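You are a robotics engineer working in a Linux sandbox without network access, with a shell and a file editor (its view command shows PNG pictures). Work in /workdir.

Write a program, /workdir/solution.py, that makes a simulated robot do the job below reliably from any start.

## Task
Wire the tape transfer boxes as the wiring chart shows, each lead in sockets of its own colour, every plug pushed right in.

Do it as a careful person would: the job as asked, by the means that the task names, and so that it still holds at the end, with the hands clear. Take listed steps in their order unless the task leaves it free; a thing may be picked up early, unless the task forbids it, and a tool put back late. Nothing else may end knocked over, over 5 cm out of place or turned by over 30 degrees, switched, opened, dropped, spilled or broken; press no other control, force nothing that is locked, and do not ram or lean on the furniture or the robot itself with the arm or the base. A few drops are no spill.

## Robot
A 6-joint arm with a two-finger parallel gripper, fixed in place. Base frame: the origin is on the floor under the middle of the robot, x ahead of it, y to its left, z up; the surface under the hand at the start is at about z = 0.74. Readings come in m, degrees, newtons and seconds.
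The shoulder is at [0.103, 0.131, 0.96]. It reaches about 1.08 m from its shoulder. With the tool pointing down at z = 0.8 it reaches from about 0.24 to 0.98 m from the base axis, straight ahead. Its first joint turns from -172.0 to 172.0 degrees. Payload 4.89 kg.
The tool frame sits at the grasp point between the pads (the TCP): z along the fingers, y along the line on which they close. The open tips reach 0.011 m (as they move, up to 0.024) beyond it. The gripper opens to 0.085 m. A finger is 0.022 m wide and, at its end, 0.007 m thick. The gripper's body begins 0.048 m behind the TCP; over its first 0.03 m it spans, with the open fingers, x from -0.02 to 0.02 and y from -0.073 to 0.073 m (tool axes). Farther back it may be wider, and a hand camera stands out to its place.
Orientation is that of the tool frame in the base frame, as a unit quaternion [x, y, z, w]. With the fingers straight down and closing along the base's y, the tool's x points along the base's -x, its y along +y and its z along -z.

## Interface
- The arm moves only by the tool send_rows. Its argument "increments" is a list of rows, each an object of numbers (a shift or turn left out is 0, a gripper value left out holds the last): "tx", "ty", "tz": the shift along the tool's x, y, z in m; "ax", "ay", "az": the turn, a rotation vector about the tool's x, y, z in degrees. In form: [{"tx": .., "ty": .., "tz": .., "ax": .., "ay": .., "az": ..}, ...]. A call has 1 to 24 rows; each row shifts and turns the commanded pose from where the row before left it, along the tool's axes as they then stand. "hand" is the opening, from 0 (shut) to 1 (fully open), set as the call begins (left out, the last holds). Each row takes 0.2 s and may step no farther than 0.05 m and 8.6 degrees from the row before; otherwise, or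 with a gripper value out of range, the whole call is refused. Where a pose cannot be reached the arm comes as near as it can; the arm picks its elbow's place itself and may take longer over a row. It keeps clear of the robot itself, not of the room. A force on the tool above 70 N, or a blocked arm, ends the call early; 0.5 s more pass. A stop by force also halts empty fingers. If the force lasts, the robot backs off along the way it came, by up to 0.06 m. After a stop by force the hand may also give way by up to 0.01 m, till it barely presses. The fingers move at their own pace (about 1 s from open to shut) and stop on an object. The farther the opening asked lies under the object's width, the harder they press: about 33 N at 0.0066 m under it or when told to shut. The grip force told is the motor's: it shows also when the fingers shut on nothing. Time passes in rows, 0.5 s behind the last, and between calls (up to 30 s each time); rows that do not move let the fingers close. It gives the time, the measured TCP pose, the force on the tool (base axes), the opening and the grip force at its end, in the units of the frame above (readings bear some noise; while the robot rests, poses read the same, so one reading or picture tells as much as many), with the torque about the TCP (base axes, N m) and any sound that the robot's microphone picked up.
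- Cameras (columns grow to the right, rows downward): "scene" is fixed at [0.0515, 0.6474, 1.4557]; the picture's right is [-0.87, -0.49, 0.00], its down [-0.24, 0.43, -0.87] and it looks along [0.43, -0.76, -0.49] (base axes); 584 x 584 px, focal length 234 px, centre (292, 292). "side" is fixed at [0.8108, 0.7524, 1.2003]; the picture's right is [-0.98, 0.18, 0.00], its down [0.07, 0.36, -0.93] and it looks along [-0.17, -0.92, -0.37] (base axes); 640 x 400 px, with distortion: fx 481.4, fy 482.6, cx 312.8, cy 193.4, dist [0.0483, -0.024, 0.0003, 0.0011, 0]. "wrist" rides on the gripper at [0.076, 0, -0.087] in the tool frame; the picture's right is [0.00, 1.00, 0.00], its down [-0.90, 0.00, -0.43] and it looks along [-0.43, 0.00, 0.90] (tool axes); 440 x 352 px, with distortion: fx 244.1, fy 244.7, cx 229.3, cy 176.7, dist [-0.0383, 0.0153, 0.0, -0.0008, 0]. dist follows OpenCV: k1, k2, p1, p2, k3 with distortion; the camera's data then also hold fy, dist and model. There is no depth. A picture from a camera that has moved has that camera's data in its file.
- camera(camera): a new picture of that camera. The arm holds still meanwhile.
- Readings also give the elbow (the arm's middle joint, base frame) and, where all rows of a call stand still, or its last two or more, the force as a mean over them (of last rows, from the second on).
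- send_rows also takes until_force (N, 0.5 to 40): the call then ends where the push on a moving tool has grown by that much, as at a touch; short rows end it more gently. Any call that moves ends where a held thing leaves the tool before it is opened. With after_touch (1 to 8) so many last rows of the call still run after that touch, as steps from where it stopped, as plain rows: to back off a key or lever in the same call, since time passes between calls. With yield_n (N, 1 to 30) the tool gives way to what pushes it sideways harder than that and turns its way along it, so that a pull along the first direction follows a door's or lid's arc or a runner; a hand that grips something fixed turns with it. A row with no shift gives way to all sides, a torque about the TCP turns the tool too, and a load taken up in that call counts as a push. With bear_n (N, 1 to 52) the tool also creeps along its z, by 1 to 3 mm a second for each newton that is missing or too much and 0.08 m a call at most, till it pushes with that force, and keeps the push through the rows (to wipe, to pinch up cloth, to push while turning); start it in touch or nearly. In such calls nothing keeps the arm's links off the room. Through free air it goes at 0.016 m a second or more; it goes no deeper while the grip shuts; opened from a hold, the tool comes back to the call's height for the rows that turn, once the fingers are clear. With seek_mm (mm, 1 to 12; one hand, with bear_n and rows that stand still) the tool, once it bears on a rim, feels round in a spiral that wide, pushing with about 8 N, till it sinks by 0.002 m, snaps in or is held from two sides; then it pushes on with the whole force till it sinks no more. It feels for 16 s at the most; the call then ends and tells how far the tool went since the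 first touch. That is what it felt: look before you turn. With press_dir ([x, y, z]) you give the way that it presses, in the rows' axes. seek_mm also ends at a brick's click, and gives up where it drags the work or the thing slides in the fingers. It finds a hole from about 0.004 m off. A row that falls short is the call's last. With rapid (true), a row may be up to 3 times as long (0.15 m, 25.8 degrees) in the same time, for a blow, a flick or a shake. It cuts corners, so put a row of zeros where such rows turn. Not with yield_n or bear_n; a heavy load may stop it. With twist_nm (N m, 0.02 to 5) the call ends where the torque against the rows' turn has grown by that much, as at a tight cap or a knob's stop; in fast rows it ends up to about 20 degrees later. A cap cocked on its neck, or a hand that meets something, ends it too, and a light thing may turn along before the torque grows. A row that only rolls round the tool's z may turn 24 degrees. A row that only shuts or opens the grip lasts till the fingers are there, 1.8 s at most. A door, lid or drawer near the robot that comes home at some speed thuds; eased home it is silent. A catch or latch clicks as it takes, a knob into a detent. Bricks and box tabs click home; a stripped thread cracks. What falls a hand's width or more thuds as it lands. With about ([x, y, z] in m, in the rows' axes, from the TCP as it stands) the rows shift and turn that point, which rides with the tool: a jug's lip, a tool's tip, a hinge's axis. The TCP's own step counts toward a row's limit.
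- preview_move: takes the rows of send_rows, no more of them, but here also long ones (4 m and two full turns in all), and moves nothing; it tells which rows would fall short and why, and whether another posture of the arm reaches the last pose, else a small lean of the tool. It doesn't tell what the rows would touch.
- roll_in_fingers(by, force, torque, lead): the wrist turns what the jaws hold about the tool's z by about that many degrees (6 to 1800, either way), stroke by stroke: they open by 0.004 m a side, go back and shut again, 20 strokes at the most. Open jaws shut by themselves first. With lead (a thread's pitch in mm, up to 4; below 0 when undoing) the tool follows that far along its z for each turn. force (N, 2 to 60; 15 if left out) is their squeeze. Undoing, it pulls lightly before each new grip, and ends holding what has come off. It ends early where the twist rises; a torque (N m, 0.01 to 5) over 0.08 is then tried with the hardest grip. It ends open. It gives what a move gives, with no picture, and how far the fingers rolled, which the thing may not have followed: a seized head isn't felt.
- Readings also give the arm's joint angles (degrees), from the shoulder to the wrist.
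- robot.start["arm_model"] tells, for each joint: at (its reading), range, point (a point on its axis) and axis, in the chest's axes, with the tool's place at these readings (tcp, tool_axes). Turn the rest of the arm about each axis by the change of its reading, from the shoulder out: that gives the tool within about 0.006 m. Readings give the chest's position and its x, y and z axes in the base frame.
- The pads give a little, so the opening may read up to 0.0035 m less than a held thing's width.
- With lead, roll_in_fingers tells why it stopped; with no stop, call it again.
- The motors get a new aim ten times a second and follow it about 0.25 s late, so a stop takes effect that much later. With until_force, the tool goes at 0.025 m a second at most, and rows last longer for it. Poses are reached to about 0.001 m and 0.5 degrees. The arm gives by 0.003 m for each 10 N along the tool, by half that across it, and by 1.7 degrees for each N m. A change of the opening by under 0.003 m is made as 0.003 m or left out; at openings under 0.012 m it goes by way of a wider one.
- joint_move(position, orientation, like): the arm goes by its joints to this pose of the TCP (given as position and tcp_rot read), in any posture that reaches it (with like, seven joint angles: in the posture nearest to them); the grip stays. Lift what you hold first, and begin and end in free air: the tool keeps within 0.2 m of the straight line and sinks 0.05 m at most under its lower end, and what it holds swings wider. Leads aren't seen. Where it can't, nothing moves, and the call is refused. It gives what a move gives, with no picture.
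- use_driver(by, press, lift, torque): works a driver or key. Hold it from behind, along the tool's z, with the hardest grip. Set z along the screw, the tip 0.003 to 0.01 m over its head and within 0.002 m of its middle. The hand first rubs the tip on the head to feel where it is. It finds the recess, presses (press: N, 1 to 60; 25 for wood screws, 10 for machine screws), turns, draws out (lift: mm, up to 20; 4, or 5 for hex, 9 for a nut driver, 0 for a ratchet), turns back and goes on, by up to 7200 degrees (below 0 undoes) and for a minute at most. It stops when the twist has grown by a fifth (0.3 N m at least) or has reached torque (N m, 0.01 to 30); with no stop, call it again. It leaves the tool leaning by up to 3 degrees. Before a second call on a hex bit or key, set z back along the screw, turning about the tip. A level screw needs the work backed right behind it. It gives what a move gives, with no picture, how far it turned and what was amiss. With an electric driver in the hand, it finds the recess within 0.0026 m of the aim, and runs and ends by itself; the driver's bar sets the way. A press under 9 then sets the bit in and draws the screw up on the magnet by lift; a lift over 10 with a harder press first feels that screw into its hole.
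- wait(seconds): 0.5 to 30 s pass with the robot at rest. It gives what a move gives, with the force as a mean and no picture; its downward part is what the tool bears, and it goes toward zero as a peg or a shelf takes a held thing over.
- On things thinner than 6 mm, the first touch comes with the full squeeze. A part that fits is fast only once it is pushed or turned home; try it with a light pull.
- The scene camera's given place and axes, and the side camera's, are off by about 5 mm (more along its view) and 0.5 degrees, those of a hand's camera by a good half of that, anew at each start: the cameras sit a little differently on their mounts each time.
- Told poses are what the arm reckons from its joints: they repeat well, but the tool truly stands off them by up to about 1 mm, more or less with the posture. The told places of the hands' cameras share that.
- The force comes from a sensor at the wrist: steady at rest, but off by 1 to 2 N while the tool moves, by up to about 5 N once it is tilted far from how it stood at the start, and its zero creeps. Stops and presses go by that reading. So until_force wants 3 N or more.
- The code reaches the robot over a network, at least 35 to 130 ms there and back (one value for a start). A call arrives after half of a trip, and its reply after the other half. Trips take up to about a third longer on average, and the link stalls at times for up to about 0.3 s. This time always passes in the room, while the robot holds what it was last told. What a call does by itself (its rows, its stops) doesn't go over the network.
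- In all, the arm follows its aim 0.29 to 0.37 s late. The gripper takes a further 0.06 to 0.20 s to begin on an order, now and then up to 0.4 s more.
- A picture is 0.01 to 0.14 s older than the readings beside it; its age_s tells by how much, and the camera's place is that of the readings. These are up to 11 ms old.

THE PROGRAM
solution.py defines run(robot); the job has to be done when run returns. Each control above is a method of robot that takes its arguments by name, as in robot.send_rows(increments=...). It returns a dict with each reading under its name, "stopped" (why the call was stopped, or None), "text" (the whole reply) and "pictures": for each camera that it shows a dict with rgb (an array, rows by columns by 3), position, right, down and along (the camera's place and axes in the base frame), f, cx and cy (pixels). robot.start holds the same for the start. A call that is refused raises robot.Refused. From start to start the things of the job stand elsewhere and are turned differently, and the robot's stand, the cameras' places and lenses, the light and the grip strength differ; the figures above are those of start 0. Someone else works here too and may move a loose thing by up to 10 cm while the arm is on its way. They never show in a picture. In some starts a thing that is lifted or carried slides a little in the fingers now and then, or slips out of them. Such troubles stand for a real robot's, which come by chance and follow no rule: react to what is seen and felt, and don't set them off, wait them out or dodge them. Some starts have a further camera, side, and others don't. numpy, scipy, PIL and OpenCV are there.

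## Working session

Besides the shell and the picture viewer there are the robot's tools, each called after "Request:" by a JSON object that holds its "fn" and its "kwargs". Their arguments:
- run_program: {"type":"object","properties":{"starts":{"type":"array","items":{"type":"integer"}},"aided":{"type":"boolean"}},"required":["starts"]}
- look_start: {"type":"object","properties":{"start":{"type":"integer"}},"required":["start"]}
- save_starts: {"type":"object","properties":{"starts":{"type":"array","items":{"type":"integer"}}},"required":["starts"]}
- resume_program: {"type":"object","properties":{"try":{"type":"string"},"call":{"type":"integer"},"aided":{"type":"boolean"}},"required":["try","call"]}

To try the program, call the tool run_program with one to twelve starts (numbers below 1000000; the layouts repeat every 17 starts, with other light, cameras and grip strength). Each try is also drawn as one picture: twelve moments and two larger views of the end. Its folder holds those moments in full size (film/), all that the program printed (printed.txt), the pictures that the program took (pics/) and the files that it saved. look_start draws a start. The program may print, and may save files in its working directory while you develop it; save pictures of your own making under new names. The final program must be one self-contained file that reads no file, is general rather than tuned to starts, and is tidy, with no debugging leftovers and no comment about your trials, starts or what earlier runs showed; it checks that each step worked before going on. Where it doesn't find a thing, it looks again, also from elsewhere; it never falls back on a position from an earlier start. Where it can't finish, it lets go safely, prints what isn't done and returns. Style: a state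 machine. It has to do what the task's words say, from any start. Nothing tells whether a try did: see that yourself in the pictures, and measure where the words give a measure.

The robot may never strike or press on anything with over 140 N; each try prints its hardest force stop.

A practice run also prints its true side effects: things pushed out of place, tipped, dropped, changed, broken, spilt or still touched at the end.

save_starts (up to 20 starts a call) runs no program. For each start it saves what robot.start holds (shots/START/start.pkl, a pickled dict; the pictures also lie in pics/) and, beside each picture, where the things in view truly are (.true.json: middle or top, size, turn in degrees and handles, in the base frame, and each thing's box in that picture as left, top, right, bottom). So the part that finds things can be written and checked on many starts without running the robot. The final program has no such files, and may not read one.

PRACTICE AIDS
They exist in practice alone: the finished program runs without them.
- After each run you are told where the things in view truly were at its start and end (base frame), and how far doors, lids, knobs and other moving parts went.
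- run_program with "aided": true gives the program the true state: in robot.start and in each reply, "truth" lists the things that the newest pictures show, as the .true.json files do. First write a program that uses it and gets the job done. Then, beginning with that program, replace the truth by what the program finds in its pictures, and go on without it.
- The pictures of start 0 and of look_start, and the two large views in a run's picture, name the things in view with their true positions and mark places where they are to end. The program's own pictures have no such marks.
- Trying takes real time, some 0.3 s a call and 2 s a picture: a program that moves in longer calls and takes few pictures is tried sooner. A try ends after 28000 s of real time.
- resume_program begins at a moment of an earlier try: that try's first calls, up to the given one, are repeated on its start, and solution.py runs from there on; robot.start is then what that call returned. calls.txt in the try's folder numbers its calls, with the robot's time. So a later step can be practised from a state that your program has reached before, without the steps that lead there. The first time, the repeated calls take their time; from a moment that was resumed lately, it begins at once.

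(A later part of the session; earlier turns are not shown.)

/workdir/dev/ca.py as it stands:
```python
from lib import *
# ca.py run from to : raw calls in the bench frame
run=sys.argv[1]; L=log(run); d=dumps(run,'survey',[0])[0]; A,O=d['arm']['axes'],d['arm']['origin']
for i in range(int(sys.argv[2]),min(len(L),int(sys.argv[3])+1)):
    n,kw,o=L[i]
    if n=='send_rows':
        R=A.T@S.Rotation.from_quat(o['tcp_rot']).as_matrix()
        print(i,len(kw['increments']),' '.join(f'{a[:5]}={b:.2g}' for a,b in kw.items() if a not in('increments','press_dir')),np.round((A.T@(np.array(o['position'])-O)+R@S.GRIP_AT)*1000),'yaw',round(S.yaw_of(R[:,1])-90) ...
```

```bash
cd /workdir && cat src/20_bench.py src/30_chart.py src/40_leads.py
```

```text
# ---------------------------------------------------------------- the boxes

def colour_strength(rgb):
    """How strongly each pixel shows each of the three colours."""
    r, g, b = rgb.astype(np.float32).transpose(2, 0, 1)
    low, high = np.minimum(np.minimum(r, g), b), np.maximum(np.maximum(r, g), b)
    return {YELLOW: np.minimum(r, g) - b,
            RED: r - np.maximum(g, b) - np.maximum(g - b, 0),
            WHITE: low - 0.5 * (high - low)}


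def round_spots(view):
    """Small round spots of colour, placed at the sockets' height: (points, colours)."""
    points, colours = [], []
    for colour, strength in colour_strength(view.rgb).items():
        spot = cv2.GaussianBlur(strength, (0, 0), 2.2) - cv2.GaussianBlur(strength, (0, 0), 5)
        smooth = cv2.GaussianBlur(strength, (0, 0), 3)
        xx, yy, xy = (cv2.Sobel(smooth, -1, *order) for order in ((2, 0), (0, 2), (1, 1)))
        peak = (spot == cv2.dilate(spot, np.ones((9, 9)))) & (spot > (12 if colour == WHITE else 4))
        pixels = np.argwhere(peak & (xx * yy - xy * xy > 0.13 * (xx + yy) ** 2))[:, ::-1]
        if len(pixels):
            points += list(view.on_plane(pixels, 2, SOCKET_Z)[:, :2])
            colours += [colour] * len(pixels)
    return np.array(points).reshape(-1, 2), np.array(colours)


def same_row(first, second):
    return np.linalg.norm(first[0] - second[0]) < 0.03 and abs(wrap(first[1] - second[1])) < 10


def match_socket_row(view):
    """Find the row of sockets in a view: (origin, yaw), or None if in doubt."""
    points, colours = round_spots(view)
    wanted = np.array(SOCKET_COLOURS)
    same = wanted[:, None] == colours[None]
    fits = []
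    for i, j in itertools.permutations(range(len(points)), 2):
        if colours[i] == WHITE or not 0.06 < np.linalg.norm(points[i] - points[j]) < 0.35:
            continue
        left = unit(points[i] - points[j])
        ahead = np.array([left[1], -left[0]])
        across, along = (points - points[i]) @ ahead, (points - points[i]) @ left
        near = np.abs(across) < 0.008
        if near.sum() < 4 or ahead @ (points[i] - view.centre[:2]) < 0:
            continue
        for k in np.flatnonzero(same[:, i]):
            miss = np.hypot(along[near] - (SOCKET_Y - SOCKET_Y[k])[:, None], across[near])
            miss = np.where(same[:, near], miss, 1.0).min(1)
            fits.append((np.maximum(0, 1 - (miss / 0.01) ** 2).sum(), points[i] - left * SOCKET_Y[k], yaw_of(ahead)))
    if not fits:
        return None
    score, origin, yaw = max(fits, key=lambda fit: fit[0])
    rival = max((fit[0] for fit in fits if not same_row(fit[1:], (origin, yaw))), default=0)
    note('  match', score, rival)
    return (origin, yaw) if score > max(5.5, rival + 1.5) else None


def upright_grid(x, ys, zs):
    """Points on a plane parallel to the box fronts: a row for each z, a column for each y."""
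    y, z = np.meshgrid(ys, zs)
    return np.stack([np.full_like(y, x), y, z], -1)


def see_socket(view, place, reach):
    """The pixel of the socket's hole within `reach` of `place`, or None."""
    cell, radius = 0.0004, 17
    if not view.clear(view.project(place + 0.012 * np.array([LEFT, -LEFT, UP, -UP]))).all():
        return None
    half = radius + round(reach / cell)
    steps = np.arange(-half, half + 1) * cell
    patch = view.resample(upright_grid(place[0], place[1] + steps, place[2] + steps))[..., 0].astype(np.float32)
    distance = np.hypot(*np.mgrid[-radius:radius + 1, -radius:radius + 1]).astype(np.float32)
    disc = distance <= radius
    ring = np.clip((distance - 4) / 5, 0, 1)
    ring = (ring - ring[disc].mean()) * disc
    inner = np.s_[radius:-radius, radius:-radius]
    contrast = cv2.filter2D(patch, -1, ring / np.linalg.norm(ring))[inner]
    total, squares = (cv2.filter2D(p, -1, disc.astype(np.float32))[inner] for p in (patch, patch * patch))
    likeness = contrast / np.sqrt(squares - total ** 2 / disc.sum() + 25 * disc.sum())
    row, col = np.unravel_index(np.argmax(contrast * likeness * (likeness > 0)), contrast.shape)
    if likeness[row, col] < 0.7 or not (0 < row < len(contrast) - 1 and 0 < col < len(contrast) - 1):
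        return None
    shift = [at + 0.5 * (a - c) / min(a - 2 * b + c, -1e-6) - (half - radius) for at, (a, b, c) in
             ((col, contrast[row, col - 1:col + 2]), (row, contrast[row - 1:row + 2, col]))]
    return view.project(place + cell * np.array([0.0, *shift]))


def survey_sockets(arm, views, sockets):
    """Fit the bench frame, the camera's mounting error and the sockets' places to the views.

    Sets the first two in `arm`; returns the places and how often each socket was seen.
    """
    seen = [(view, k, see_socket(view, sockets[k], 0.008)) for view in views for k in range(len(sockets))
            if np.linalg.norm(sockets[k] - view.centre) < 0.33]
    seen = [entry for entry in seen if entry[2] is not None]

    def unpack(p):
        places = np.c_[p[26:], SOCKET_Y + p[10:26], np.full(len(sockets), SOCKET_Z)]
        return arm.axes @ turn(UP, np.degrees(p[3])), arm.origin + p[:3], p[4:10], places

    def errors(p):
        axes, origin, mount, places = unpack(p)
        for view in views:
            view.place(axes, origin, mount)
        misses = [(view.project(places[k] - HOLE_SEEN_LOW * UP) - pixel) / 0.4 for view, k, pixel in seen]
        return np.r_[np.ravel(misses), p[:4] / 0.03, p[4:7] / 0.006, p[7:10] / 0.003, p[10:] / 0.002]

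    fit = least_squares(errors, np.r_[np.zeros(4), arm.mount, np.zeros(2 * len(sockets))],
                        loss="soft_l1", x_scale=0.002).x
    miss = np.linalg.norm(errors(fit)[:2 * len(seen)].reshape(-1, 2), axis=1)
    axes, origin, arm.mount, places = unpack(fit)
    arm.set_frame(axes, origin)
    return places, np.bincount(np.array([k for _, k, _ in seen], int)[miss < 4], minlength=len(sockets))


# ---------------------------------------------------------------- the wiring chart

def shifted(image, columns):
    out = np.zeros_like(image)
    out[:, :image.shape[1] - columns] = image[:, columns:]
    return out


def read_chart(view):
    """The pairs of sockets that the chart joins, or None if it can't be read.

    The chart draws the socket row to scale, and a line that drops from each socket's dot,
    runs across and rises to its partner. It is read at a pixel to the millimetre.
    """
    chart = view.resample(upright_grid(CHART_X, np.arange(0.55, -0.35, -0.001), np.arange(0.36, 0.08, -0.001)))
    dot = cv2.getStructuringElement(cv2.MORPH_ELLIPSE, (7, 7))
    dots = {}
    for colour, strength in colour_strength(chart).items():
        solid = cv2.morphologyEx(strength, cv2.MORPH_OPEN, dot)
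        dots[colour] = np.sqrt(np.maximum(cv2.GaussianBlur(solid, (0, 0), 3) - cv2.GaussianBlur(solid, (0, 0), 8), 0))
    best = (0.0, None, None)
    for scale in np.arange(520, 800, 2):
        offsets = np.round((SOCKET_Y[0] - SOCKET_Y) * scale).astype(int)
        fit = sum(shifted(dots[colour], offset) for colour, offset in zip(SOCKET_COLOURS, offsets))[:-110]
        row, first = np.unravel_index(np.argmax(fit), fit.shape)
        if fit[row, first] > best[0] and first + offsets[-1] < fit.shape[1]:
            best = (fit[row, first], row, first + offsets)
    _, row, columns = best
    if row is None or sum(dots[colour][row, at] > 2 for colour, at in zip(SOCKET_COLOURS, columns)) < 14:
        return None

    blue = cv2.GaussianBlur(chart[..., 2].astype(np.float32), (0, 0), 0.7)
    paper = cv2.morphologyEx(blue, cv2.MORPH_CLOSE, np.ones((15, 15)))
    darkness = cv2.dilate(1 - blue / (paper + 1), np.ones((7, 7)))[row + 22:]
    for ink in (darkness > level for level in (0.16, 0.11, 0.22, 0.08)):
        depths = [int(np.argmin(ink[:, at])) - 6 for at in columns]
        pairs = [(i, j) for i, j in itertools.combinations(range(len(columns)), 2)
                 if SOCKET_COLOURS[i] == SOCKET_COLOURS[j] and min(depths[i], depths[j]) >= 0
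                 and abs(depths[i] - depths[j]) <= 4 and ink[(depths[i] + depths[j]) // 2, columns[i]:columns[j]].all()]
        if sorted(k for pair in pairs for k in pair) == list(range(len(columns))):
            return pairs
    return None


# ---------------------------------------------------------------- plugs and cords

@dataclass(eq=False)
class Plug:
    colour: str
    centre: np.ndarray          # the middle of its body
    axis: np.ndarray            # towards its pin
    score: float = 1.0          # how well the pictures show it; 0 if only its cord tells where it is
    socket: int = None

    def at(self, along):
        return self.centre + np.multiply.outer(along, self.axis)

    @property
    def yaw(self):
        return yaw_of(self.axis)

    @property
    def pitch(self):
        return float(np.degrees(np.arcsin(self.axis[2])))

    def same_as(self, other):
        return (self.colour == other.colour and np.linalg.norm((self.centre - other.centre)[:2]) < 0.008
                and self.axis @ other.axis > 0.95)


@dataclass(eq=False)
class Lead:
    plugs: tuple
    cord: np.ndarray            # points from the first plug to the second
    cost: float                 # how badly the pictures bear it out
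    margin: float = np.inf      # how much worse they bear out any other pairing

    @property
    def colour(self):
        return self.plugs[0].colour

    @property
    def loose(self):
        return [plug for plug in self.plugs if plug.socket is None]

    @property
    def doubtful(self):
        return self.margin < 12 or any(plug.score < 0.74 for plug in self.plugs)


class Tints:
    """How much of each lead colour a view shows over the bench top, from 0 to about 1."""

    def __init__(self, view):
        def greyness(rgb):
            return (0.7 * rgb[..., 0] + 0.3 * rgb[..., 2] + 20) / (rgb[..., 1] + 20)

        self.view = view
        pixels = np.mgrid[:view.rgb.shape[0], :view.rgb.shape[1]][::-1].transpose(1, 2, 0)
        x, y, _ = view.on_plane(pixels, 2, 0.0).transpose(2, 0, 1)
        self.valid = (view.clear(pixels) & (x < 0.002) & (y > BENCH_RIGHT - 0.005)).astype(np.float32)
        top = np.median(view.rgb[(self.valid > 0) & (y < BENCH_LEFT)], axis=0).astype(np.float32)
        scale = view.lens[0, 0] / view.centre[2]
        ground = np.maximum(cv2.medianBlur(view.rgb, int(0.055 * scale) | 1),
                            cv2.morphologyEx(view.rgb, cv2.MORPH_OPEN, np.ones((int(0.028 * scale) | 1,) * 2)))
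        rgb, ground = view.rgb.astype(np.float32), ground.astype(np.float32)
        r, g, b = ((rgb - ground) / top).transpose(2, 0, 1)
        bright = np.maximum(np.minimum(r + b - g, 1.3 * b), 0)
        yellow = np.maximum(g - b, 0) / 0.65
        red = np.maximum(r - g - 0.35 * np.abs(g - b) - 0.3 * bright, 0) / 0.7
        plain = np.clip(2 - cv2.dilate(np.maximum(red, yellow), np.ones((5, 5))) / 0.2, 0, 1)
        grey = np.clip(cv2.GaussianBlur(greyness(rgb) - greyness(ground), (0, 0), 0.6), 0, 0.12)
        white = (bright * np.clip(2 - red / 0.2, 0, 1) + 5 * grey * plain) / np.clip(2 * (255 / top.mean() - 1), 0.35, 0.9)
        self.maps = {YELLOW: np.minimum(yellow, 1.1), RED: np.minimum(red, 1.1), WHITE: np.minimum(white, 1.1)}

    def sample(self, points, image):
        return cv2.remap(image, self.view.project(points).astype(np.float32), None, cv2.INTER_LINEAR)

    def sight(self, colour, plugs):
        """The part of the picture that neither these plugs nor leads of another colour hide."""
        sight = self.valid * (np.maximum(*(self.maps[other] for other in COLOURS if other != colour)) < 0.45)
        for plug in plugs:
            scale = self.view.lens[0, 0] / np.linalg.norm(plug.centre - self.view.centre)
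            for back, front, width in ((-0.009, 0.009, 0.013), (-0.026, -0.009, 0.007)):
                ends = np.rint(8 * self.view.project(plug.at(np.array([back, front])))).clip(-1e5, 1e5).astype(int).tolist()
                cv2.line(sight, *ends, 0, max(round(width * scale), 1), shift=3)
        return sight


class Volume:
    """The space over the bench top, with the colour that several views agree on at each place."""

    CORNER = np.array([-0.45, -0.48, 0.002])
    CELL = np.array([0.0015, 0.0015, 0.004])
    SHAPE = (300, 760, 15)

    def __init__(self, tints):
        total = np.zeros((self.SHAPE[2], *self.SHAPE[:2], 4), np.float32)
        for tint in tints:
            view = tint.view
            layers = np.dstack([np.minimum(tint.maps[colour] / 0.7, 1) for colour in COLOURS] + [tint.valid])
            layers[..., :3] *= layers[..., 3:]
            first, last = np.clip((view.centre[1] + np.array([-0.4, 0.4]) - self.CORNER[1]) / self.CELL[1],
                                  0, self.SHAPE[1]).astype(int)
            for level in range(self.SHAPE[2]):
                corner = self.CORNER + self.CELL * (0, first, level) - view.centre
                warp = view.lens @ view.rot @ np.c_[LEFT * self.CELL, AHEAD * self.CELL, corner]
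                total[level, :, first:last] += cv2.warpPerspective(
                    layers, warp, (last - first, self.SHAPE[0]), flags=cv2.INTER_LINEAR | cv2.WARP_INVERSE_MAP)
        self.seen = total[..., 3] > 0.5
        self.seen[:, -4:] = True
        total[:, -4:] = 0
        self.tint = {colour: total[..., k] / np.maximum(total[..., 3], 1) for k, colour in enumerate(COLOURS)}

    def index(self, points):
        cells = np.clip(np.rint((points - self.CORNER) / self.CELL).astype(int), 0, np.array(self.SHAPE) - 1)
        return cells[..., 2], cells[..., 0], cells[..., 1]

    def shows(self, plug, unseen):
        """How much of a plug's back and of the start of its cord shows; what is out of view counts as `unseen`."""
        index = self.index(plug.at(np.linspace(-0.008, -0.03, 8)))
        return np.where(self.seen[index], self.tint[plug.colour][index], unseen).mean()

    def lumps(self, colour):
        """Places that are about as thick as a plug and of this colour, the thickest first."""
        thick = np.array([cv2.blur(level, (7, 7)) - 0.5 * cv2.blur(level, (21, 21)) for level in self.tint[colour]])
        best = thick.max(0)
        rows, columns = np.nonzero((best == cv2.dilate(best, np.ones((9, 9)))) & (best > 0.3))
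        places = self.CORNER + self.CELL * np.c_[rows, columns, thick[:, rows, columns].argmax(0)]
        return [place for place in places[np.argsort(-best[rows, columns])] if place[0] > BENCH_FRONT - 0.02 and place[1] < BENCH_LEFT]


@functools.cache
def plug_outline(colour):
    """Places (along, across) on and round a plug, how much of its colour each should show, and their weights."""
    along, across = np.mgrid[-36:36.1:0.25, -16:16.1:0.25]
    radius = np.interp(along, [-21.6, -21.5, -13.1, -13, 13, 13.1, 16.5, 16.6, 28.5, 28.6],
                       [2, 2.75, 4, 6, 6, 4.5, 4.5, 1.6, 1.6, 0])
    shade = (np.abs(across) < radius) * np.where(along > 13, 0.45 * (colour == WHITE) * (along < 16.5), 1.0)
    weight = np.where(np.abs(across) < radius + 3.5, 1.0, 0.4) * np.where((along > 13) & (np.abs(across) < radius), 0.4, 1.0)
    return [values[40:-40:8, 24:-24:8].ravel() for values in (along / 1000, across / 1000, cv2.GaussianBlur(shade, (0, 0), 4), weight)]


def plug_points(view, poses):
    """The places of the outline, facing the view, for plugs at these poses (x, y, z, yaw, pitch)."""
    along, across, _, _ = plug_outline(WHITE)
    yaw, pitch = np.radians(poses[:, 3:].T)
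    axes = np.c_[np.cos(yaw) * np.cos(pitch), np.sin(yaw) * np.cos(pitch), np.sin(pitch)]
    sideways = unit(np.cross(axes, poses[:, :3] - view.centre))
    return poses[:, None, :3] + along[:, None] * axes[:, None] + across[:, None] * sideways[:, None]


def fit_plug(tints, colour, place, yaws, others=(), slides=(0,), shifts=(0,)):
    """The plug that best matches the views near `place`, or None if they don't show the place.

    The fit starts from the best of the given yaws, slides along the plug and shifts across it.
    """
    around = place + 0.009 * np.array([[AHEAD, -AHEAD, LEFT, -LEFT]])
    tints = sorted((tint for tint in tints if tint.sample(around, tint.valid).min() > 0.99),
                   key=lambda tint: np.linalg.norm(tint.view.centre - place))[:3]
    if not tints:
        return None
    if len(tints) == 1:
        place = tints[0].view.on_plane(tints[0].view.project(place), 2, PLUG_RADIUS)
    sights = [tint.sight(colour, others) for tint in tints]
    _, _, outline, weights = plug_outline(colour)
    mean = np.average(outline, weights=weights)
    spread = np.average((outline - mean) ** 2, weights=weights)
    poses = np.array([[*(place + slide * heading(yaw) + shift * heading(yaw + 90)), yaw, 0]
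                      for yaw in yaws for slide in slides for shift in shifts])
    pose = poses[np.argmax(sum(tint.sample(plug_points(tint.view, poses), tint.maps[colour] * sight) @ ((outline - mean) * weights)
                               for tint, sight in zip(tints, sights)))]
    steps = np.diag([0.0005, 0.0005, 0.0008, 1.5, 2.0])
    for _ in range(10):
        leeway = np.array([0.012, 20]) / (40 if len(tints) == 1 or pose[2] < 0.004 else 1)
        slopes, misses, scores = [steps[[2, 4]] / leeway[:, None]], [(pose[[2, 4]] - (PLUG_RADIUS, 0)) / leeway], []
        for tint, sight in zip(tints, sights):
            points = plug_points(tint.view, np.r_[[pose], pose + steps, pose - steps])
            seen, valid = tint.sample(points, tint.maps[colour]), weights * (tint.sample(points[:1], sight)[0] > 0.9)
            inside, outside = (seen[0][(valid > 0) & part] for part in (outline > 0.85, outline < 0.05))
            if min(len(inside), len(outside)) < 20:
                continue
            floor = np.percentile(outside, 35)
            gain = np.median(inside) - floor
            miss = (seen[0] - floor) / max(gain, 0.3) - outline
            weight = np.sqrt(valid) / np.hypot(0.25, miss)
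            slopes.append(((seen[1:6] - seen[6:]) * weight / (2 * max(gain, 0.3))).T)
            misses.append(miss * weight)
            scores.append((1 - np.average(np.minimum(miss ** 2, 0.3), weights=valid) / spread,
                           min(len(inside) / np.sum(outline > 0.85), len(outside) / np.sum(outline < 0.05) + 0.1)))
        if not scores:
            return None
        change = np.linalg.lstsq(np.concatenate(slopes), -np.concatenate(misses), rcond=None)[0]
        pose = pose + steps @ np.clip(1.3 * change, -5, 5)
        if np.abs(change).max() < 0.05:
            break
    likeness, shares = np.array(scores).T
    score = np.average(likeness, weights=shares) * min(1, shares.max() / 0.75)
    return Plug(colour, pose[:3], turn(UP, pose[3]) @ turn(LEFT, -pose[4]) @ AHEAD, float(score))


def follow_cord(volume, plug, length):
    """Follow the cord from a plug, by a beam search.

    For each stride it gives the candidates' (points, directions, costs, parents).
    """
    tint = volume.tint[plug.colour]
    bends, climbs = (grid.ravel() for grid in np.meshgrid(np.radians([-24, -15, -8, -3, 0, 3, 8, 15, 24]),
                                                          [0.0, -0.004, 0.004]))
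    effort = 2.0 * bends ** 2 + 20 * np.abs(climbs)
    points, yaws, costs = plug.at(PLUG_TAIL)[None], np.radians([plug.yaw + 180]), np.zeros(1)
    strides = [(points, yaws, costs, [0])]
    while len(strides) * STRIDE < length:
        yaws = (yaws[:, None] + bends).ravel()
        parents = np.repeat(np.arange(len(points)), len(bends))
        points = points[parents] + np.c_[STRIDE * np.cos(yaws), STRIDE * np.sin(yaws), np.tile(climbs, len(points))]
        lowest = np.interp(len(strides) * STRIDE, [0, 0.1], [0.002 if plug.socket is None else 0.038, 0.002])
        points[:, 2] = np.clip(0.002 + points[:, 2] // 0.004 * 0.004, lowest, 0.058)
        index = volume.index(points)
        costs = (costs[:, None] + effort).ravel() + 1 - np.where(volume.seen[index], tint[index], 0.6) + 2 * points[:, 2]
        order = np.argsort(costs)
        cells = np.floor(np.c_[points / 0.004, yaws % (2 * np.pi) / 0.3][order]) @ (1, 1e3, 1e6, 1e8)
        keep = order[np.sort(np.unique(cells, return_index=True)[1])[:400]]
        points, yaws, costs = points[keep], yaws[keep], costs[keep]
        strides.append((points, yaws, costs, parents[keep]))
    return strides


def cord_path(strides, count, index):
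    """The points that lead to candidate `index` after `count` strides."""
    points = []
    for candidates, _, _, parents in strides[count::-1]:
        points.append(candidates[index])
        index = parents[index]
    return points[::-1]


def join_cords(first, second):
    """The best way in which two followed cords meet head on, at a lead's length: (points, cost)."""
    half, best = round(CORD_LENGTH / 2 / STRIDE), (np.inf,)
    for n, m in ((half + k // 2, half + (k + 1) // 2) for k in range(-4, 5)):
        (p, a, c, _), (q, b, d, _) = first[n], second[m]
        gap = cdist(p / (0.004, 0.004, 0.012), q / (0.004, 0.004, 0.012))
        costs = c[:, None] + d + gap + 5 * (1 + np.cos(a[:, None] - b)) + (((n + m) * STRIDE - CORD_LENGTH) / 0.01) ** 2
        best = min(best, (costs.min(), n, m, *np.unravel_index(costs.argmin(), costs.shape)))
    cost, n, m, i, j = best
    return np.array(cord_path(first, n, i) + cord_path(second, m, j)[::-1]), float(cost)


def lead_to_hidden_plug(volume, plug):
    """The lead from this plug, supposing that the other one is hidden where the cord ends."""
    strides = follow_cord(volume, plug, CORD_LENGTH)
    costs = strides[-1][2]
    cord = np.array(cord_path(strides, len(strides) - 1, costs.argmin()))
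    axis = heading(yaw_of(cord[-1] - cord[-4]))
    return Lead((plug, Plug(plug.colour, cord[-1] - PLUG_TAIL * axis, axis, 0.0)), cord, float(costs.min()))


def loose_plugs(tints, volume, colour, seated, count):
    """The plugs of a colour that lie about, with a few doubtful ones, the surest first."""
    def apart(place, plugs, distance):
        return all(np.linalg.norm(place - plug.centre) > distance for plug in plugs)

    def doubt(plug):
        return follow_cord(volume, plug, 0.06)[-1][2].min() - 10 * plug.score

    def neighbours(place, but=None):
        return [plug for plug in found + seated if plug is not but and plug.score > 0.55 and np.linalg.norm(plug.centre - place) < 0.06]

    def search(place):
        others = neighbours(place)
        plug = fit_plug(tints, colour, place, range(0, 360, 15), others, np.arange(-3, 4) * 0.004, (-0.005, 0, 0.005))
        if plug and plug.score > 0.25:
            plug = min(plug, fit_plug(tints, colour, plug.centre, [plug.yaw + 180], others, (-0.004, 0, 0.004)) or plug, key=doubt)
            if apart(plug.centre, seated, 0.022) and apart(plug.centre, [p for p in found if p.score > plug.score - 0.1], 0.0095):
                found[:] = [other for other in found if apart(other.centre, [plug], 0.0095)] + [plug]

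    found, tries = [], 0
    for place in volume.lumps(colour):
        if tries < 3 * count + 8 and apart(place, seated, 0.024) and apart(place, found, 0.008):
            tries += 1
            search(place)
    if sum(plug.score > 0.8 for plug in found) < count:
        for plug in [plug for plug in found if 0.55 < plug.score < 0.85]:
            for side in (90, -90):
                search(plug.centre + 0.013 * heading(plug.yaw + side))
    for k in 2 * [k for k, plug in enumerate(found) if neighbours(plug.centre, plug) and plug.score < 0.9]:
        plug = found[k]
        found[k] = fit_plug(tints, colour, plug.centre, [plug.yaw], neighbours(plug.centre, plug)) or plug
    return sorted((plug for plug in found if plug.score > 0.4), key=lambda plug: -plug.score)[:count + 2]


def pairings(plugs, options, count):
    """All choices of up to `count` of the possible leads that share no plug and leave out no seated one."""
    if not plugs:
        yield []
        return
    if plugs[0].socket is None:
        yield from pairings(plugs[1:], options, count)
    for lead in options if count else ():
        if lead.plugs[0] is plugs[0] and (lead.plugs[1] in plugs or not lead.plugs[1].score):
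            for rest in pairings([plug for plug in plugs if plug not in lead.plugs], options, count - 1):
                yield [lead] + rest


def find_leads(tints, volume, seated, chart, earlier, ignored):
    """Find the loose plugs, and tell by the cords which plugs belong together.

    `earlier` are the leads as last known; a lead is likelier where it lies much as it did.
    Where one is missing, a doubtful plug will do, if a cord of its own runs from it.
    """
    @functools.cache
    def followed(plug):
        return follow_cord(volume, plug, CORD_LENGTH / 2 + 0.03)

    @functools.cache
    def misfit(lead):
        moved = min((sum(min(np.linalg.norm(new.centre - old.centre) / 0.06, 1) for new, old in zip(lead.plugs, ends))
                     for known in earlier if known.colour == lead.colour
                     for ends in (known.plugs, known.plugs[::-1])), default=0)
        return min(lead.cost, 60) + 8 * moved - 30 - sum(30 * plug.score or -10 for plug in lead.plugs)

    def joined(a, b):
        return Lead((a, b), *join_cords(followed(a), followed(b)))

    leads = [joined(seated[i], seated[j]) for i, j in chart if i in seated and j in seated]
    for colour in COLOURS:
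        done = [plug for lead in leads if lead.colour == colour for plug in lead.plugs]
        plugs = [plug for plug in seated.values() if plug.colour == colour and plug not in done]
        wanted = SOCKET_COLOURS.count(colour) - len(done)
        if wanted:
            plugs += [plug for plug in loose_plugs(tints, volume, colour, done + plugs, wanted - len(plugs))
                      if not ignored(plug)]
        options = [joined(a, b) for a, b in itertools.combinations(plugs, 2) if b.socket is None]
        options += [lead_to_hidden_plug(volume, plug) for plug in plugs if plug.score > 0.72
                    and not any(plug in lead.plugs and misfit(lead) < -55 for lead in options)]
        choices = sorted(((sum(map(misfit, choice)), choice) for choice in pairings(plugs, options, wanted // 2)),
                         key=lambda entry: entry[0])
        for lead in choices[0][1] if choices else ():
            lead.margin = next((total for total, choice in choices if lead not in choice), np.inf) - choices[0][0]
            leads.append(lead)
        for plug in plugs:
            known = [lead for lead in leads if lead.colour == colour]
            if 2 * len(known) < SOCKET_COLOURS.count(colour) and not any(plug in lead.plugs for lead in known):
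                lead = lead_to_hidden_plug(volume, plug)
                if lead.cost < 35 and all(np.median(cdist(lead.cord, other.cord).min(1)) > 0.008 for other in known):
                    leads.append(lead)
    return leads
```

```bash
cd /workdir && cat src/50_plan.py; cd dev; python ca.py 027_start71 78 110
```

```text
# ---------------------------------------------------------------- room for the fingers

def lead_of(plug, leads):
    """The plug's partner, and the cord from the plug to it."""
    lead = next(lead for lead in leads if plug in lead.plugs)
    return (lead.plugs[1], lead.cord) if plug is lead.plugs[0] else (lead.plugs[0], lead.cord[::-1])


def plug_balls(plug):
    """Balls (x, y, z, radius) that fill a plug."""
    return np.c_[plug.at(np.array([-18, -9, -3, 3, 9, 17, 22, 27]) / 1000), np.array([4, 6, 6, 6, 6, 3, 2, 2]) / 1000]


def cord_balls(cord):
    return np.c_[cord, np.full(len(cord), CORD_RADIUS)]


def obstacles(leads, plug=None, skip=(0, 8)):
    """Balls that fill all leads, but for the plug and a stretch of its cord."""
    balls = []
    for lead in leads:
        cord = np.delete(lead_of(plug, leads)[1], np.s_[skip[0]:skip[1]], axis=0) if plug in lead.plugs else lead.cord
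        balls += [cord_balls(cord)] + [plug_balls(other) for other in lead.plugs if other is not plug or skip[0]]
    return np.concatenate(balls)


def finger_room(point, yaw, opening, balls):
    """How far the balls keep from fingers that come down on `point`; below 0 they are in the way.

    Cords only have to keep from the fingertips: they give way to the wider parts above.
    """
    along, across, height = ((balls[:, :3] - point) @ turn(UP, yaw)).T
    rigid, tilt = balls[:, 3] > CORD_RADIUS, np.radians(GRIP_TILT)
    up_finger = height * np.cos(tilt) - np.minimum(along, 0) * np.sin(tilt) + 0.6 * balls[:, 3]
    half_width = opening / 2 + np.interp(up_finger * rigid, [0.027, 0.0355, 0.0495], [0.007, 0.014, 0.032])
    lean = np.maximum(height, 0) * np.tan(tilt) * rigid
    ahead, aside = np.abs(along + lean / 2) - 0.011 - lean / 2, np.abs(across) - half_width
    gap = np.hypot(np.maximum(ahead, 0), np.maximum(aside, 0)) + np.minimum(np.maximum(ahead, aside), 0) - balls[:, 3]
    return float(np.min(gap[height > -0.014], initial=0.05))


def crosses(points, balls, distance):
    """Whether any of the points comes this near to a ball, as seen from above."""
    return bool(np.any(cdist(points[:, :2], balls[:, :2]) - balls[:, 3] < distance))


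# ---------------------------------------------------------------- taking hold

@dataclass(eq=False)
class Grasp:
    """A way to take hold of a plug. Only a square one is good for plugging it in."""
    plug: Plug
    along: float                # how far ahead of the plug's middle, along plug and cord
    point: np.ndarray
    yaw: float
    cost: float
    square: bool = False
    opening: float = None
    rot: np.ndarray = None

    @property
    def on_cord(self):
        return self.along < PLUG_TAIL


def fitted(grasp, balls, openings):
    """Give a grasp the widest of the openings that has room; the tighter it is, the more it costs."""
    if grasp.point[2] < 0.012:
        grasp.point[2] = PLUG_RADIUS
    for grasp.opening in openings:
        room = finger_room(grasp.point, grasp.yaw, grasp.opening, balls)
        if room > 0.0025:
            break
    grasp.cost += np.interp(room, [-0.012, -0.002, 0.001, 0.004], [4, 2, 0.2, 0])
    return grasp


def plug_grasps(plug, leads):
    balls = obstacles(leads, plug)
    for along, twist, backward in itertools.product((0, -0.005, 0.006, -0.011, 0.012), (0, -15, 15, -30, 30), (0, 180)):
        yaw = wrap(plug.yaw + twist + backward)
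        if abs(yaw) < MAX_YAW:
            square = -0.006 < along <= 0 and abs(twist) < 20 and not backward and plug.centre[2] < 0.0095
            cost = 0.4 * (not square) + 15 * abs(along) + abs(twist) / 150 + abs(yaw) / 1000
            yield fitted(Grasp(plug, along, plug.at(along), yaw, cost, square), balls, np.add((0.024, 0.02, 0.017), abs(twist) / 2500))


def cord_grasps(plug, leads):
    """Grasps along the cord. Where it has run beside one of its colour, it may be the other one."""
    cord = lead_of(plug, leads)[1]
    alike = np.concatenate([lead.cord for lead in leads if lead.colour == plug.colour])
    confusion = np.cumsum((cdist(cord[:, :2], alike[:, :2]) < 0.007).sum(1) > 3)
    for k in range(2 if plug.score else 6, len(cord) // 2):
        x, y, z = cord[k]
        if z < 0.03 and x > BENCH_FRONT + 0.03 and y < BENCH_LEFT - 0.01:
            grasp = Grasp(plug, PLUG_TAIL - k * STRIDE, np.array([x, y, z - 0.008]), wrap(2 * yaw_of(cord[k - 2] - cord[k + 2])) / 2,
                          1 + 0.025 * k + 0.07 * confusion[k] + 15 * z)
            yield fitted(grasp, obstacles(leads, plug, (max(k - 5, 0), k + 6)), (0.02, 0.016, 0.012))


def choose_grasp(arm, plug, leads, tried, usual=GRIP_TILT):
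    """The best way to take a loose plug that the arm reaches: squarely, else askew, else by its cord.

    `tried` are the places at which it was taken in vain as it now lies, and `usual` is the hand's tilt.
    """
    grasps = [*(plug_grasps(plug, leads) if plug.score else ()), *cord_grasps(plug, leads)]
    for grasp in grasps:
        grasp.cost += sum(0.45 for point in tried if np.linalg.norm((point - grasp.point)[:2]) < 0.02)
    options = [(grasp.cost + 0.6 * bool(roll) + 0.4 * (tilt < usual) + 0.003 * (roll + abs(tilt - usual)), grasp, tilt, roll)
               for grasp in grasps for tilt, roll in ((usual, 0), (26, 0), (usual, 8), (usual, 16), (8, 0))]
    for cost, grasp, tilt, roll in sorted(options, key=lambda option: option[0])[:300]:
        rot = turn(AHEAD, roll) @ tool_axes(grasp.yaw, tilt)
        position = holding(grasp.point, rot)
        if hand_fits(position, rot) and arm.bend(position + 0.03 * UP, rot) > 12:
            return replace(grasp, cost=cost, rot=rot, square=grasp.square and not roll and tilt >= usual)
    return None


# ---------------------------------------------------------------- laying a plug aside

@dataclass(eq=False)
class Shift:
    """Where the fingers take a grasped plug or cord, and how the plug will lie then."""
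    point: np.ndarray
    swing: float
    plug: Plug
    cost: float
    blocked: bool = False       # by something that the fingers have to rise over


def placings(grasp, cord):
    """Ways to lay down a plug that is held by its body, pointing the way its cord comes."""
    plug, pivot = grasp.plug, cord[26]
    held_yaw = grasp.yaw if abs(wrap(grasp.yaw - plug.yaw)) < 90 else wrap(grasp.yaw + 180)
    for x, y in itertools.product(np.arange(-0.24, -0.055, 0.015), plug.centre[1] + np.arange(-0.12, 0.121, 0.008)):
        spot = np.array([x, y, PLUG_RADIUS])
        swing = np.clip(grasp.yaw + np.clip(yaw_of(spot - pivot), -45, 45) - held_yaw, -100, 100) - grasp.yaw
        axis = heading(held_yaw + swing)
        pushed = max(np.linalg.norm(plug.centre - pivot) - np.linalg.norm(spot - pivot), 0)
        yield Shift(spot + grasp.along * axis, swing, Plug(plug.colour, spot, axis), 0.1 * pushed)


def pulls(grasp, cord):
    """Ways to draw a plug after its cord. It follows the cord's track, or the hand where that is near."""
    plug, k = grasp.plug, round((PLUG_TAIL - grasp.along) / STRIDE)
    backward, stiff = yaw_of(cord[k + 2] - cord[k - 2]), max(1 - k / 15, 0)
    for aside, length in itertools.product(range(-45, 46, 15), np.arange(0.02, 0.151, 0.01)):
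        pull = length * heading(backward + aside)
        track = np.r_[[cord[k] + pull], cord[k::-1], [plug.at(PLUG_TIP)]]
        ends = along_path(track, np.array([0.02, -0.02]) - grasp.along)
        ahead, behind = (1 - stiff) * ends + stiff * (plug.at(np.array([0.02, -0.02])) + pull)
        spot = np.r_[(ahead + behind)[:2] / 2, PLUG_RADIUS]
        slack = (0.006 - 0.08 * grasp.along) * unit(pull)
        yield Shift(grasp.point + pull + slack, 0.0, Plug(plug.colour, spot, heading(yaw_of(ahead - behind))), abs(aside) / 10000)


def choose_shift(arm, grasp, leads, coming, avoided):
    """The best way to bring the held plug clear of all leads and of the cords to come.

    `coming` holds (weight, balls) for those cords, and `avoided` places where it was of no use before.
    """
    partner, cord = lead_of(grasp.plug, leads)
    balls = obstacles(leads, grasp.plug, (0, 20 - round(grasp.along / STRIDE)))
    raised = balls[balls[:, 2] + balls[:, 3] > 0.0095]
    side = np.sign(grasp.plug.centre[1] - partner.centre[1])
    tether = np.inf if partner.socket is None else CORD_LENGTH + grasp.along
    shifts = [shift for shift in (pulls if grasp.on_cord else placings)(grasp, cord)
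              if np.linalg.norm(shift.point - partner.at(PLUG_TAIL)) < tether - 0.01
              and shift.point[0] > BENCH_FRONT + 0.02 and shift.plug.centre[0] > BENCH_FRONT + 0.06
              and all(BENCH_RIGHT + 0.035 < y < BENCH_LEFT - 0.03 for y in (shift.point[1], shift.plug.centre[1]))]
    for shift in shifts:
        spot, yaw = shift.plug.centre, shift.plug.yaw
        room = min(finger_room(shift.plug.at(along), yaw, 0.02, balls) for along in (-0.01, 0.014))
        shift.blocked = crosses(np.linspace(grasp.point, shift.point, 16)[3:], raised, 0.009)
        shift.cost += 0.2 * np.linalg.norm(shift.point - grasp.point) - 2 * min(room, 0.008) - min(room, 0.016)
        shift.cost += 0.012 * shift.blocked + 0.4 * max(0.03 - side * (spot - partner.centre)[1], 0)
        shift.cost += sum(0.015 for place in avoided if np.linalg.norm((place - spot)[:2]) < 0.02)
        shift.cost -= sum(weight * min(finger_room(spot, yaw, READY_OPENING, bow), 0.016) for weight, bow in coming)
    for shift in sorted(shifts, key=lambda shift: shift.cost):
        rot = turn(UP, shift.swing) @ grasp.rot
        position = holding(shift.point, rot)
        if (hand_fits(position, rot) and arm.bend(position + 0.03 * UP, rot) > 15
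                and arm.bend(shift.plug.centre + 0.05 * UP, tool_axes(np.clip(shift.plug.yaw, -60, 60), GRIP_TILT)) > 30):
            return shift
    return Shift(grasp.point, 0.0, grasp.plug, 0.0)


# ---------------------------------------------------------------- which plug next

@dataclass(eq=False)
class Move:
    """A plug, a socket for it, and what putting it there would lead to."""
    plug: Plug
    partner: Plug
    socket: int
    far_socket: int
    cost: float
    cord: np.ndarray = None
    final_cord: np.ndarray = None
    buried: list = None


def plug_in(sockets, k):
    """The plug as it sits in socket `k`."""
    return Plug(SOCKET_COLOURS[k], sockets[k] + (PIN_DEPTH - PLUG_TIP) * AHEAD, AHEAD, socket=k)


def likely_cord(a, b):
    """Balls along the V that the cord will make between two plugs, of which the first is seated."""
    t = np.linspace(0, 1, 35)[:, None]
    blend = np.hstack([(1 - t) ** 3, 3 * t * (1 - t) ** 2, 3 * t * t * (1 - t), t ** 3])
    p, s = a.at(PLUG_TAIL), b.centre if b.socket is None else b.at(PLUG_TAIL)
    q, r = p - 0.05 * AHEAD, s - 0.05 * AHEAD * (b.socket is not None)
    across = 0.033 * np.sign(s[1] - p[1]) * LEFT
    for x in np.arange(min(p[0], s[0]), -0.4, -0.005):
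        apex = np.array([x, (p[1] + s[1]) / 2, 0.02])
        cord = np.r_[blend @ [p, q, apex - across, apex], blend @ [apex, apex + across, r, s]]
        if path_lengths(cord)[-1] > CORD_LENGTH + 0.01 * (1 if b.socket is None else -1):
            break
    return np.concatenate([cord_balls(cord)] + [plug_balls(plug) for plug in (a, b) if plug.socket is not None])


def left_and_right(lead):
    """The plugs of a loose lead, as seen from its bend."""
    half = len(lead.cord) // 2
    first, second = (leg.mean(0) - lead.cord[half] for leg in (lead.cord[:half], lead.cord[half:]))
    return lead.plugs if np.cross(second, first)[2] > 0 else lead.plugs[::-1]


def open_moves(leads, chart, sockets):
    """The moves that the chart allows. They cost the more, the farther they make the leads travel.

    A seated plug whose cord hangs over its own partner may change to the lead's other socket.
    """
    far_end = {i: j for pair in chart for i, j in (pair, pair[::-1])}
    taken = {plug.socket for lead in leads for plug in lead.plugs}
    for lead in leads:
        if len(lead.loose) == 1:
            plug = lead.loose[0]
            seated, cord = lead_of(plug, leads)
            yield Move(plug, seated, far_end[seated.socket], seated.socket, 0.0)
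            if covered([plug], np.r_[plug_balls(seated), cord_balls(cord[len(cord) // 2:])])[0] > 0.6:
                yield Move(seated, plug, far_end[seated.socket], seated.socket, 0.7)
    for colour in COLOURS:
        loose = [left_and_right(lead) for lead in leads if lead.colour == colour and len(lead.loose) == 2]
        free = [pair for pair in chart if SOCKET_COLOURS[pair[0]] == colour and not taken & set(pair)]
        ways = [(sum((plug.centre[1] - sockets[k][1]) ** 2 for ends, pair in zip(loose, order) for plug, k in zip(ends, pair)), order)
                for order in itertools.permutations(free, min(len(free), len(loose)))]
        for n, (a, b) in enumerate(loose[:len(free)]):
            for i, j in free:
                cost = 0.6 + 30 * (min(travel for travel, order in ways if order[n] == (i, j)) - min(ways)[0])
                yield from (Move(a, b, i, j, cost), Move(b, a, j, i, cost))


def covered(plugs, balls):
    """For each plug, how surely the balls would keep the fingers from it, from 0 to 1."""
    return np.array([np.clip(0.7 - finger_room(plug.centre, plug.yaw, READY_OPENING, balls) / 0.018, 0, 1) for plug in plugs])


def weigh_move(move, leads, sockets, grasps):
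    """Add to a move's cost how much it would get in the way of the moves after it."""
    plug, partner, home = move.plug, move.partner, plug_in(sockets, move.socket)
    others = [other for lead in leads if plug not in lead.plugs for other in lead.loose]
    move.cord = likely_cord(home, partner)
    move.final_cord = likely_cord(home, plug_in(sockets, move.far_socket))
    cover = covered(others, move.cord)
    move.buried = [other for other, part in zip(others, cover) if part > 0.45 and grasps[other] and not grasps[other].on_cord]
    move.cost += np.maximum(cover, 0.5 * covered(others, move.final_cord)).sum()
    if partner.socket is None:
        side = np.sign(sockets[move.socket][1] - sockets[move.far_socket][1])
        move.cost += np.interp(side * (home.centre[1] - partner.centre[1]), [0.01, 0.045, 0.08], [2.5, 0.7, 0])
        forward, sideways, _ = np.abs(home.centre - plug.centre)
        shoved = replace(partner, centre=partner.centre + forward * max(1 - sideways / 0.12, 0) * AHEAD)
        move.cost += covered([shoved], obstacles(leads, partner, (0, None)))[0] * (plug.socket is None)
    cord = lead_of(plug, leads)[1]
    dragged = sum(len(lead.loose) for lead in leads if plug not in lead.plugs and crosses(cord, cord_balls(lead.cord), 0.003))
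    move.cost += (2 + 2 * dragged) * abs(plug.centre[1] - home.centre[1]) - 0.3 * home.centre[1]
    move.cost += 0.7 * grasps[plug].cost + 1.5 * any(plug in lead.plugs and lead.doubtful for lead in leads)
78 14 until=9 [-35.  61.  40.] yaw 0 [-0.6  2.2  0.5] [-0.3 -0.  -0.1] 12.6 None 
79 7 until=9 [-27.  62.  41.] yaw 0 [-0.8  2.6 -0.6] [-0.4  0.  -0.1] 12.6 stopped in row 7:  
80 10 bear_=12 seek_=5 [-22.  62.  45.] yaw -1 [-1.2  2.2  0.1] [-0.4 -0.1 -0.2] 12.6 stopped in row 10: 
81 8 until=27 yield=1.5 [-22.  62.  46.] yaw -1 [-1.6  1.8 -2.1] [-0.3 -0.1 -0. ] 12.6 stopped in row 7:  
82 2  [-22.  62.  46.] yaw -1 [-1.3  1.7 -1.5] [-0.2 -0.1 -0. ] 12.6 None 
83 1 hand=0.24 [-22.  62.  46.] yaw -1 [-0.4  1.8 -1.3] [-0.2 -0.1 -0. ] 21.1 None 
84 5 until=6 [-35.  60.  89.] yaw -1 [ 0.2  3.2 -0.1] [-0.4  0.  -0.1] 21.1 None 
85 2 hand=0.24 [-51.  61.  67.] yaw 0 [0.8 2.1 0.3] [-0.3  0.1 -0. ] 21.1 None 
86 8 until=5 [-50.  61.  32.] yaw 0 [0.1 2.6 0.5] [-0.4  0.  -0. ] 21.1 None 
87 1 hand=0.1 [-50.  61.  32.] yaw 0 [-0.2  2.5  0.3] [-0.3  0.   0. ] 8.5 None 
88 10 until=8 [-46.  62.  32.] yaw 0 [1.  1.3 1. ] [-0.2  0.1 -0. ] 8.1 stopped in row 6:  
89 11 until=38 yield=1.5 [-46.  62.  31.] yaw 0 [-3.2  0.8  2. ] [-0.2  0.2  0. ] 8.5 stopped in row 10: 
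90 2  [-46.  62.  32.] yaw 0 [0.4 1.3 0.8] [-0.2  0.1  0. ] 8.5 None 
91 1  [-48.  62.  32.] yaw 0 [1.9 1.6 1.1] [-0.2  0.1  0. ] 8.1 None 
92 1 hand=0.19 [-48.  62.  31.] yaw 0 [0.5 2.5 1. ] [-0.3  0.1 -0. ] 15.9 None 
93 6 until=6 [-55.  62.  88.] yaw 0 [ 0.1  1.7 -0.5] [-0.2  0.  -0. ] 15.9 None 
94 2 hand=0.24 [-50.  61.  67.] yaw 0 [0.6 2.1 0.1] [-0.3  0.1 -0. ] 20.0 None 
95 9 until=5 [-50.  61.  32.] yaw 0 [0.4 1.6 0.2] [-0.2  0.   0. ] 20.0 None 
96 1 hand=0.1 [-50.  61.  32.] yaw 0 [0.1 2.1 0.1] [-0.3  0.1  0. ] 8.5 None 
97 10 until=8 [-43.  62.  32.] yaw 0 [-1.   1.6  0.6] [-0.2 -0.  -0. ] 8.5 stopped in row 7:  
98 11 until=38 yield=1.5 [-42.  61.  32.] yaw 0 [-1.8  2.7  1.6] [-0.4  0.1 -0. ] 8.5 stopped in row 9:  
99 2  [-42.  61.  32.] yaw 0 [-0.8  2.5  1.5] [-0.4  0.  -0. ] 8.5 None 
100 1  [-45.  62.  31.] yaw 0 [2.2 2.  1.3] [-0.3  0.1  0. ] 8.5 None 
101 1 hand=0.19 [-45.  62.  31.] yaw 0 [0.8 2.3 0.5] [-0.3  0.1  0. ] 16.3 None 
102 6 until=6 [-53.  62.  88.] yaw 0 [ 0.4  1.3 -0.7] [-0.2  0.   0. ] 16.3 None 
103 2 hand=0.24 [-51.  61.  67.] yaw 0 [ 0.4  2.1 -0.3] [-0.3  0.1 -0. ] 20.4 None 
104 8 until=5 [-50.  61.  32.] yaw 0 [ 0.5  1.5 -0.1] [-0.2  0.   0. ] 20.4 None 
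105 1 hand=0.1 [-50.  61.  32.] yaw 0 [ 0.4  0.4 -0.4] [-0.2  0.1  0. ] 8.9 None 
106 10 until=8 [-42.  62.  32.] yaw 0 [-0.6  1.7 -0.5] [-0.3  0.1 -0. ] 8.9 stopped in row 8:  
107 11 until=38 yield=1.5 [-37.  61.  33.] yaw 0 [-5.9  2.3  2.9] [-0.3  0.1 -0. ] 8.9 stopped in row 11: snap
108 2  [-37.  61.  33.] yaw 0 [-4.3  2.1  2.2] [-0.3  0.1 -0. ] 8.9 None 
109 1  [-38.  61.  32.] yaw 0 [0.6 1.9 1.3] [-0.3 -0.   0. ] 8.9 None 
110 1 hand=0.2 [-40.  62.  32.] yaw 0 [0.  2.4 0.1] [-0.3  0.   0. ] 16.6 None 
```

```bash
cd /workdir && cat dev/ca.py dev/rec.py; ls runs/027*; ls runs | tail -30
```

```text
from lib import *
# ca.py run from to : raw calls in the bench frame
run=sys.argv[1]; L=log(run); d=dumps(run,'survey',[0])[0]; A,O=d['arm']['axes'],d['arm']['origin']
for i in range(int(sys.argv[2]),min(len(L),int(sys.argv[3])+1)):
    n,kw,o=L[i]
    if n=='send_rows':
        R=A.T@S.Rotation.from_quat(o['tcp_rot']).as_matrix()
        print(i,len(kw['increments']),' '.join(f'{a[:5]}={b:.2g}' for a,b in kw.items() if a not in('increments','press_dir')),np.round((A.T@(np.array(o['position'])-O)+R@S.GRIP_AT)*1000),'yaw',round(S.yaw_of(R[:,1])-90),np.round(A.T@o['contact_force'],1),np.round(A.T@o['wrist_torque'],1),round(o['opening']*1000,1),str(o['stopped'])[:18],o.get('heard') or '')


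import pickle as _pk, time as _tm, re
np.set_printoptions(precision=2,suppress=True,linewidth=200,legacy='1.25')
class _Rec:
    def __init__(s,r):
        s._r=r; s.start=r.start; s.Refused=r.Refused; s.f=open('log.pkl','wb'); _pk.dump(('start',{},r.start),s.f); s.n=0
    def __getattr__(s,name):
        fn=getattr(s._r,name)
        def call(**kw):
            out=fn(**kw); s.n+=1; _pk.dump((name,kw,{k:v for k,v in out.items() if k not in('pictures','truth')}),s.f); s.f.flush(); return out
        return call
_lf=open('log.txt','w'); _df=open('dump.pkl','wb')
def _fmt(a):
    if isinstance(a,(float,np.floating)): return f'{a:.4g}'
    if isinstance(a,(tuple,list)): return '('+' '.join(map(_fmt,a))+')'
    return str(a)
def note(*a):
    _lf.write(' '.join(map(_fmt,a))+'\n'); _lf.flush()
def _plain(o):
    if isinstance(o,(Plug,Lead,Grasp,View)): return {'_':type(o).__name__,**{k:_plain(v) for k,v in o.__dict__.items()}}
    if isinstance(o,(list,tuple)): return [_plain(v) for v in o]
    if isinstance(o,dict): return {k:_plain(v) for k,v in o.items()}
    return o
def show_leads(L): return ' | '.join(f'{l.colour[0]} c{l.cost:.0f}'+(f' m{l.margin:.0f}' if l.margin<1e3 else '')+' '+' '.join(f'#{p.socket}' if p.socket is not None else f'{p.centre[1]*1000:.0f}/{p.score:.2f}' for p in l.plugs) for l in L)
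def dump(kind,views,job,extra=None):
    st={k:_plain(v) for k,v in job.__dict__.items() if k not in('robot','arm','coming','tints') and not callable(v)}
    a=job.arm
    _pk.dump(dict(kind=kind,n=job.robot.n,views=_plain(views),job=st,extra=_plain(extra),truth=a.reply.get('truth'),arm=dict(axes=a.axes,origin=a.origin,mount=a.mount,aim=a.aim,aim_rot=a.aim_rot,position=a.position,rot=a.rot)),_df); _df.flush()
    if kind=='survey': note('leads',show_leads(job.leads))
_run=run
def run(robot):
    t=_tm.time()
    try: _run(_Rec(robot))
    finally: note('real',_tm.time()-t)
Job.MAX_ROUNDS=45

def report(self, what):
    arm = self.arm
    tip = arm.position + arm.rot @ (self.held_at + PLUG_TIP * self.held_axis) - self.sockets[self.socket]
    note(' ', what, self.socket, 'tip', tip * 1000, 'F', arm.force, 'open', arm.opening * 1000, str(arm.reply['stopped'])[:45], dict(arm.sounds))
def report2(self, what):
    arm = self.arm
    note(' ', what, (arm.position + arm.rot @ PRESS_AT - self.sockets[min(self.unsure)]) * 1000, 'F', arm.force, 'open', arm.opening * 1000, str(arm.reply['stopped'])[:45], dict(arm.sounds))
calls.txt
dump.pkl
film
film.png
log.pkl
log.txt
pics
printed.txt
solution.py
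014_start34
014_start37
016_start37
017_start40
017_start43
017_start44
017_start45
017_start47
017_start48
017_start49
017_start50
018_start51
018_start52
018_start53
018_start54
018_start55
018_start56
018_start58
018_start59
018_start63
026_start56
026_start57
026_start60
026_start61
026_start62
026_start64
026_start65
026_start71
026_start75
027_start71
```

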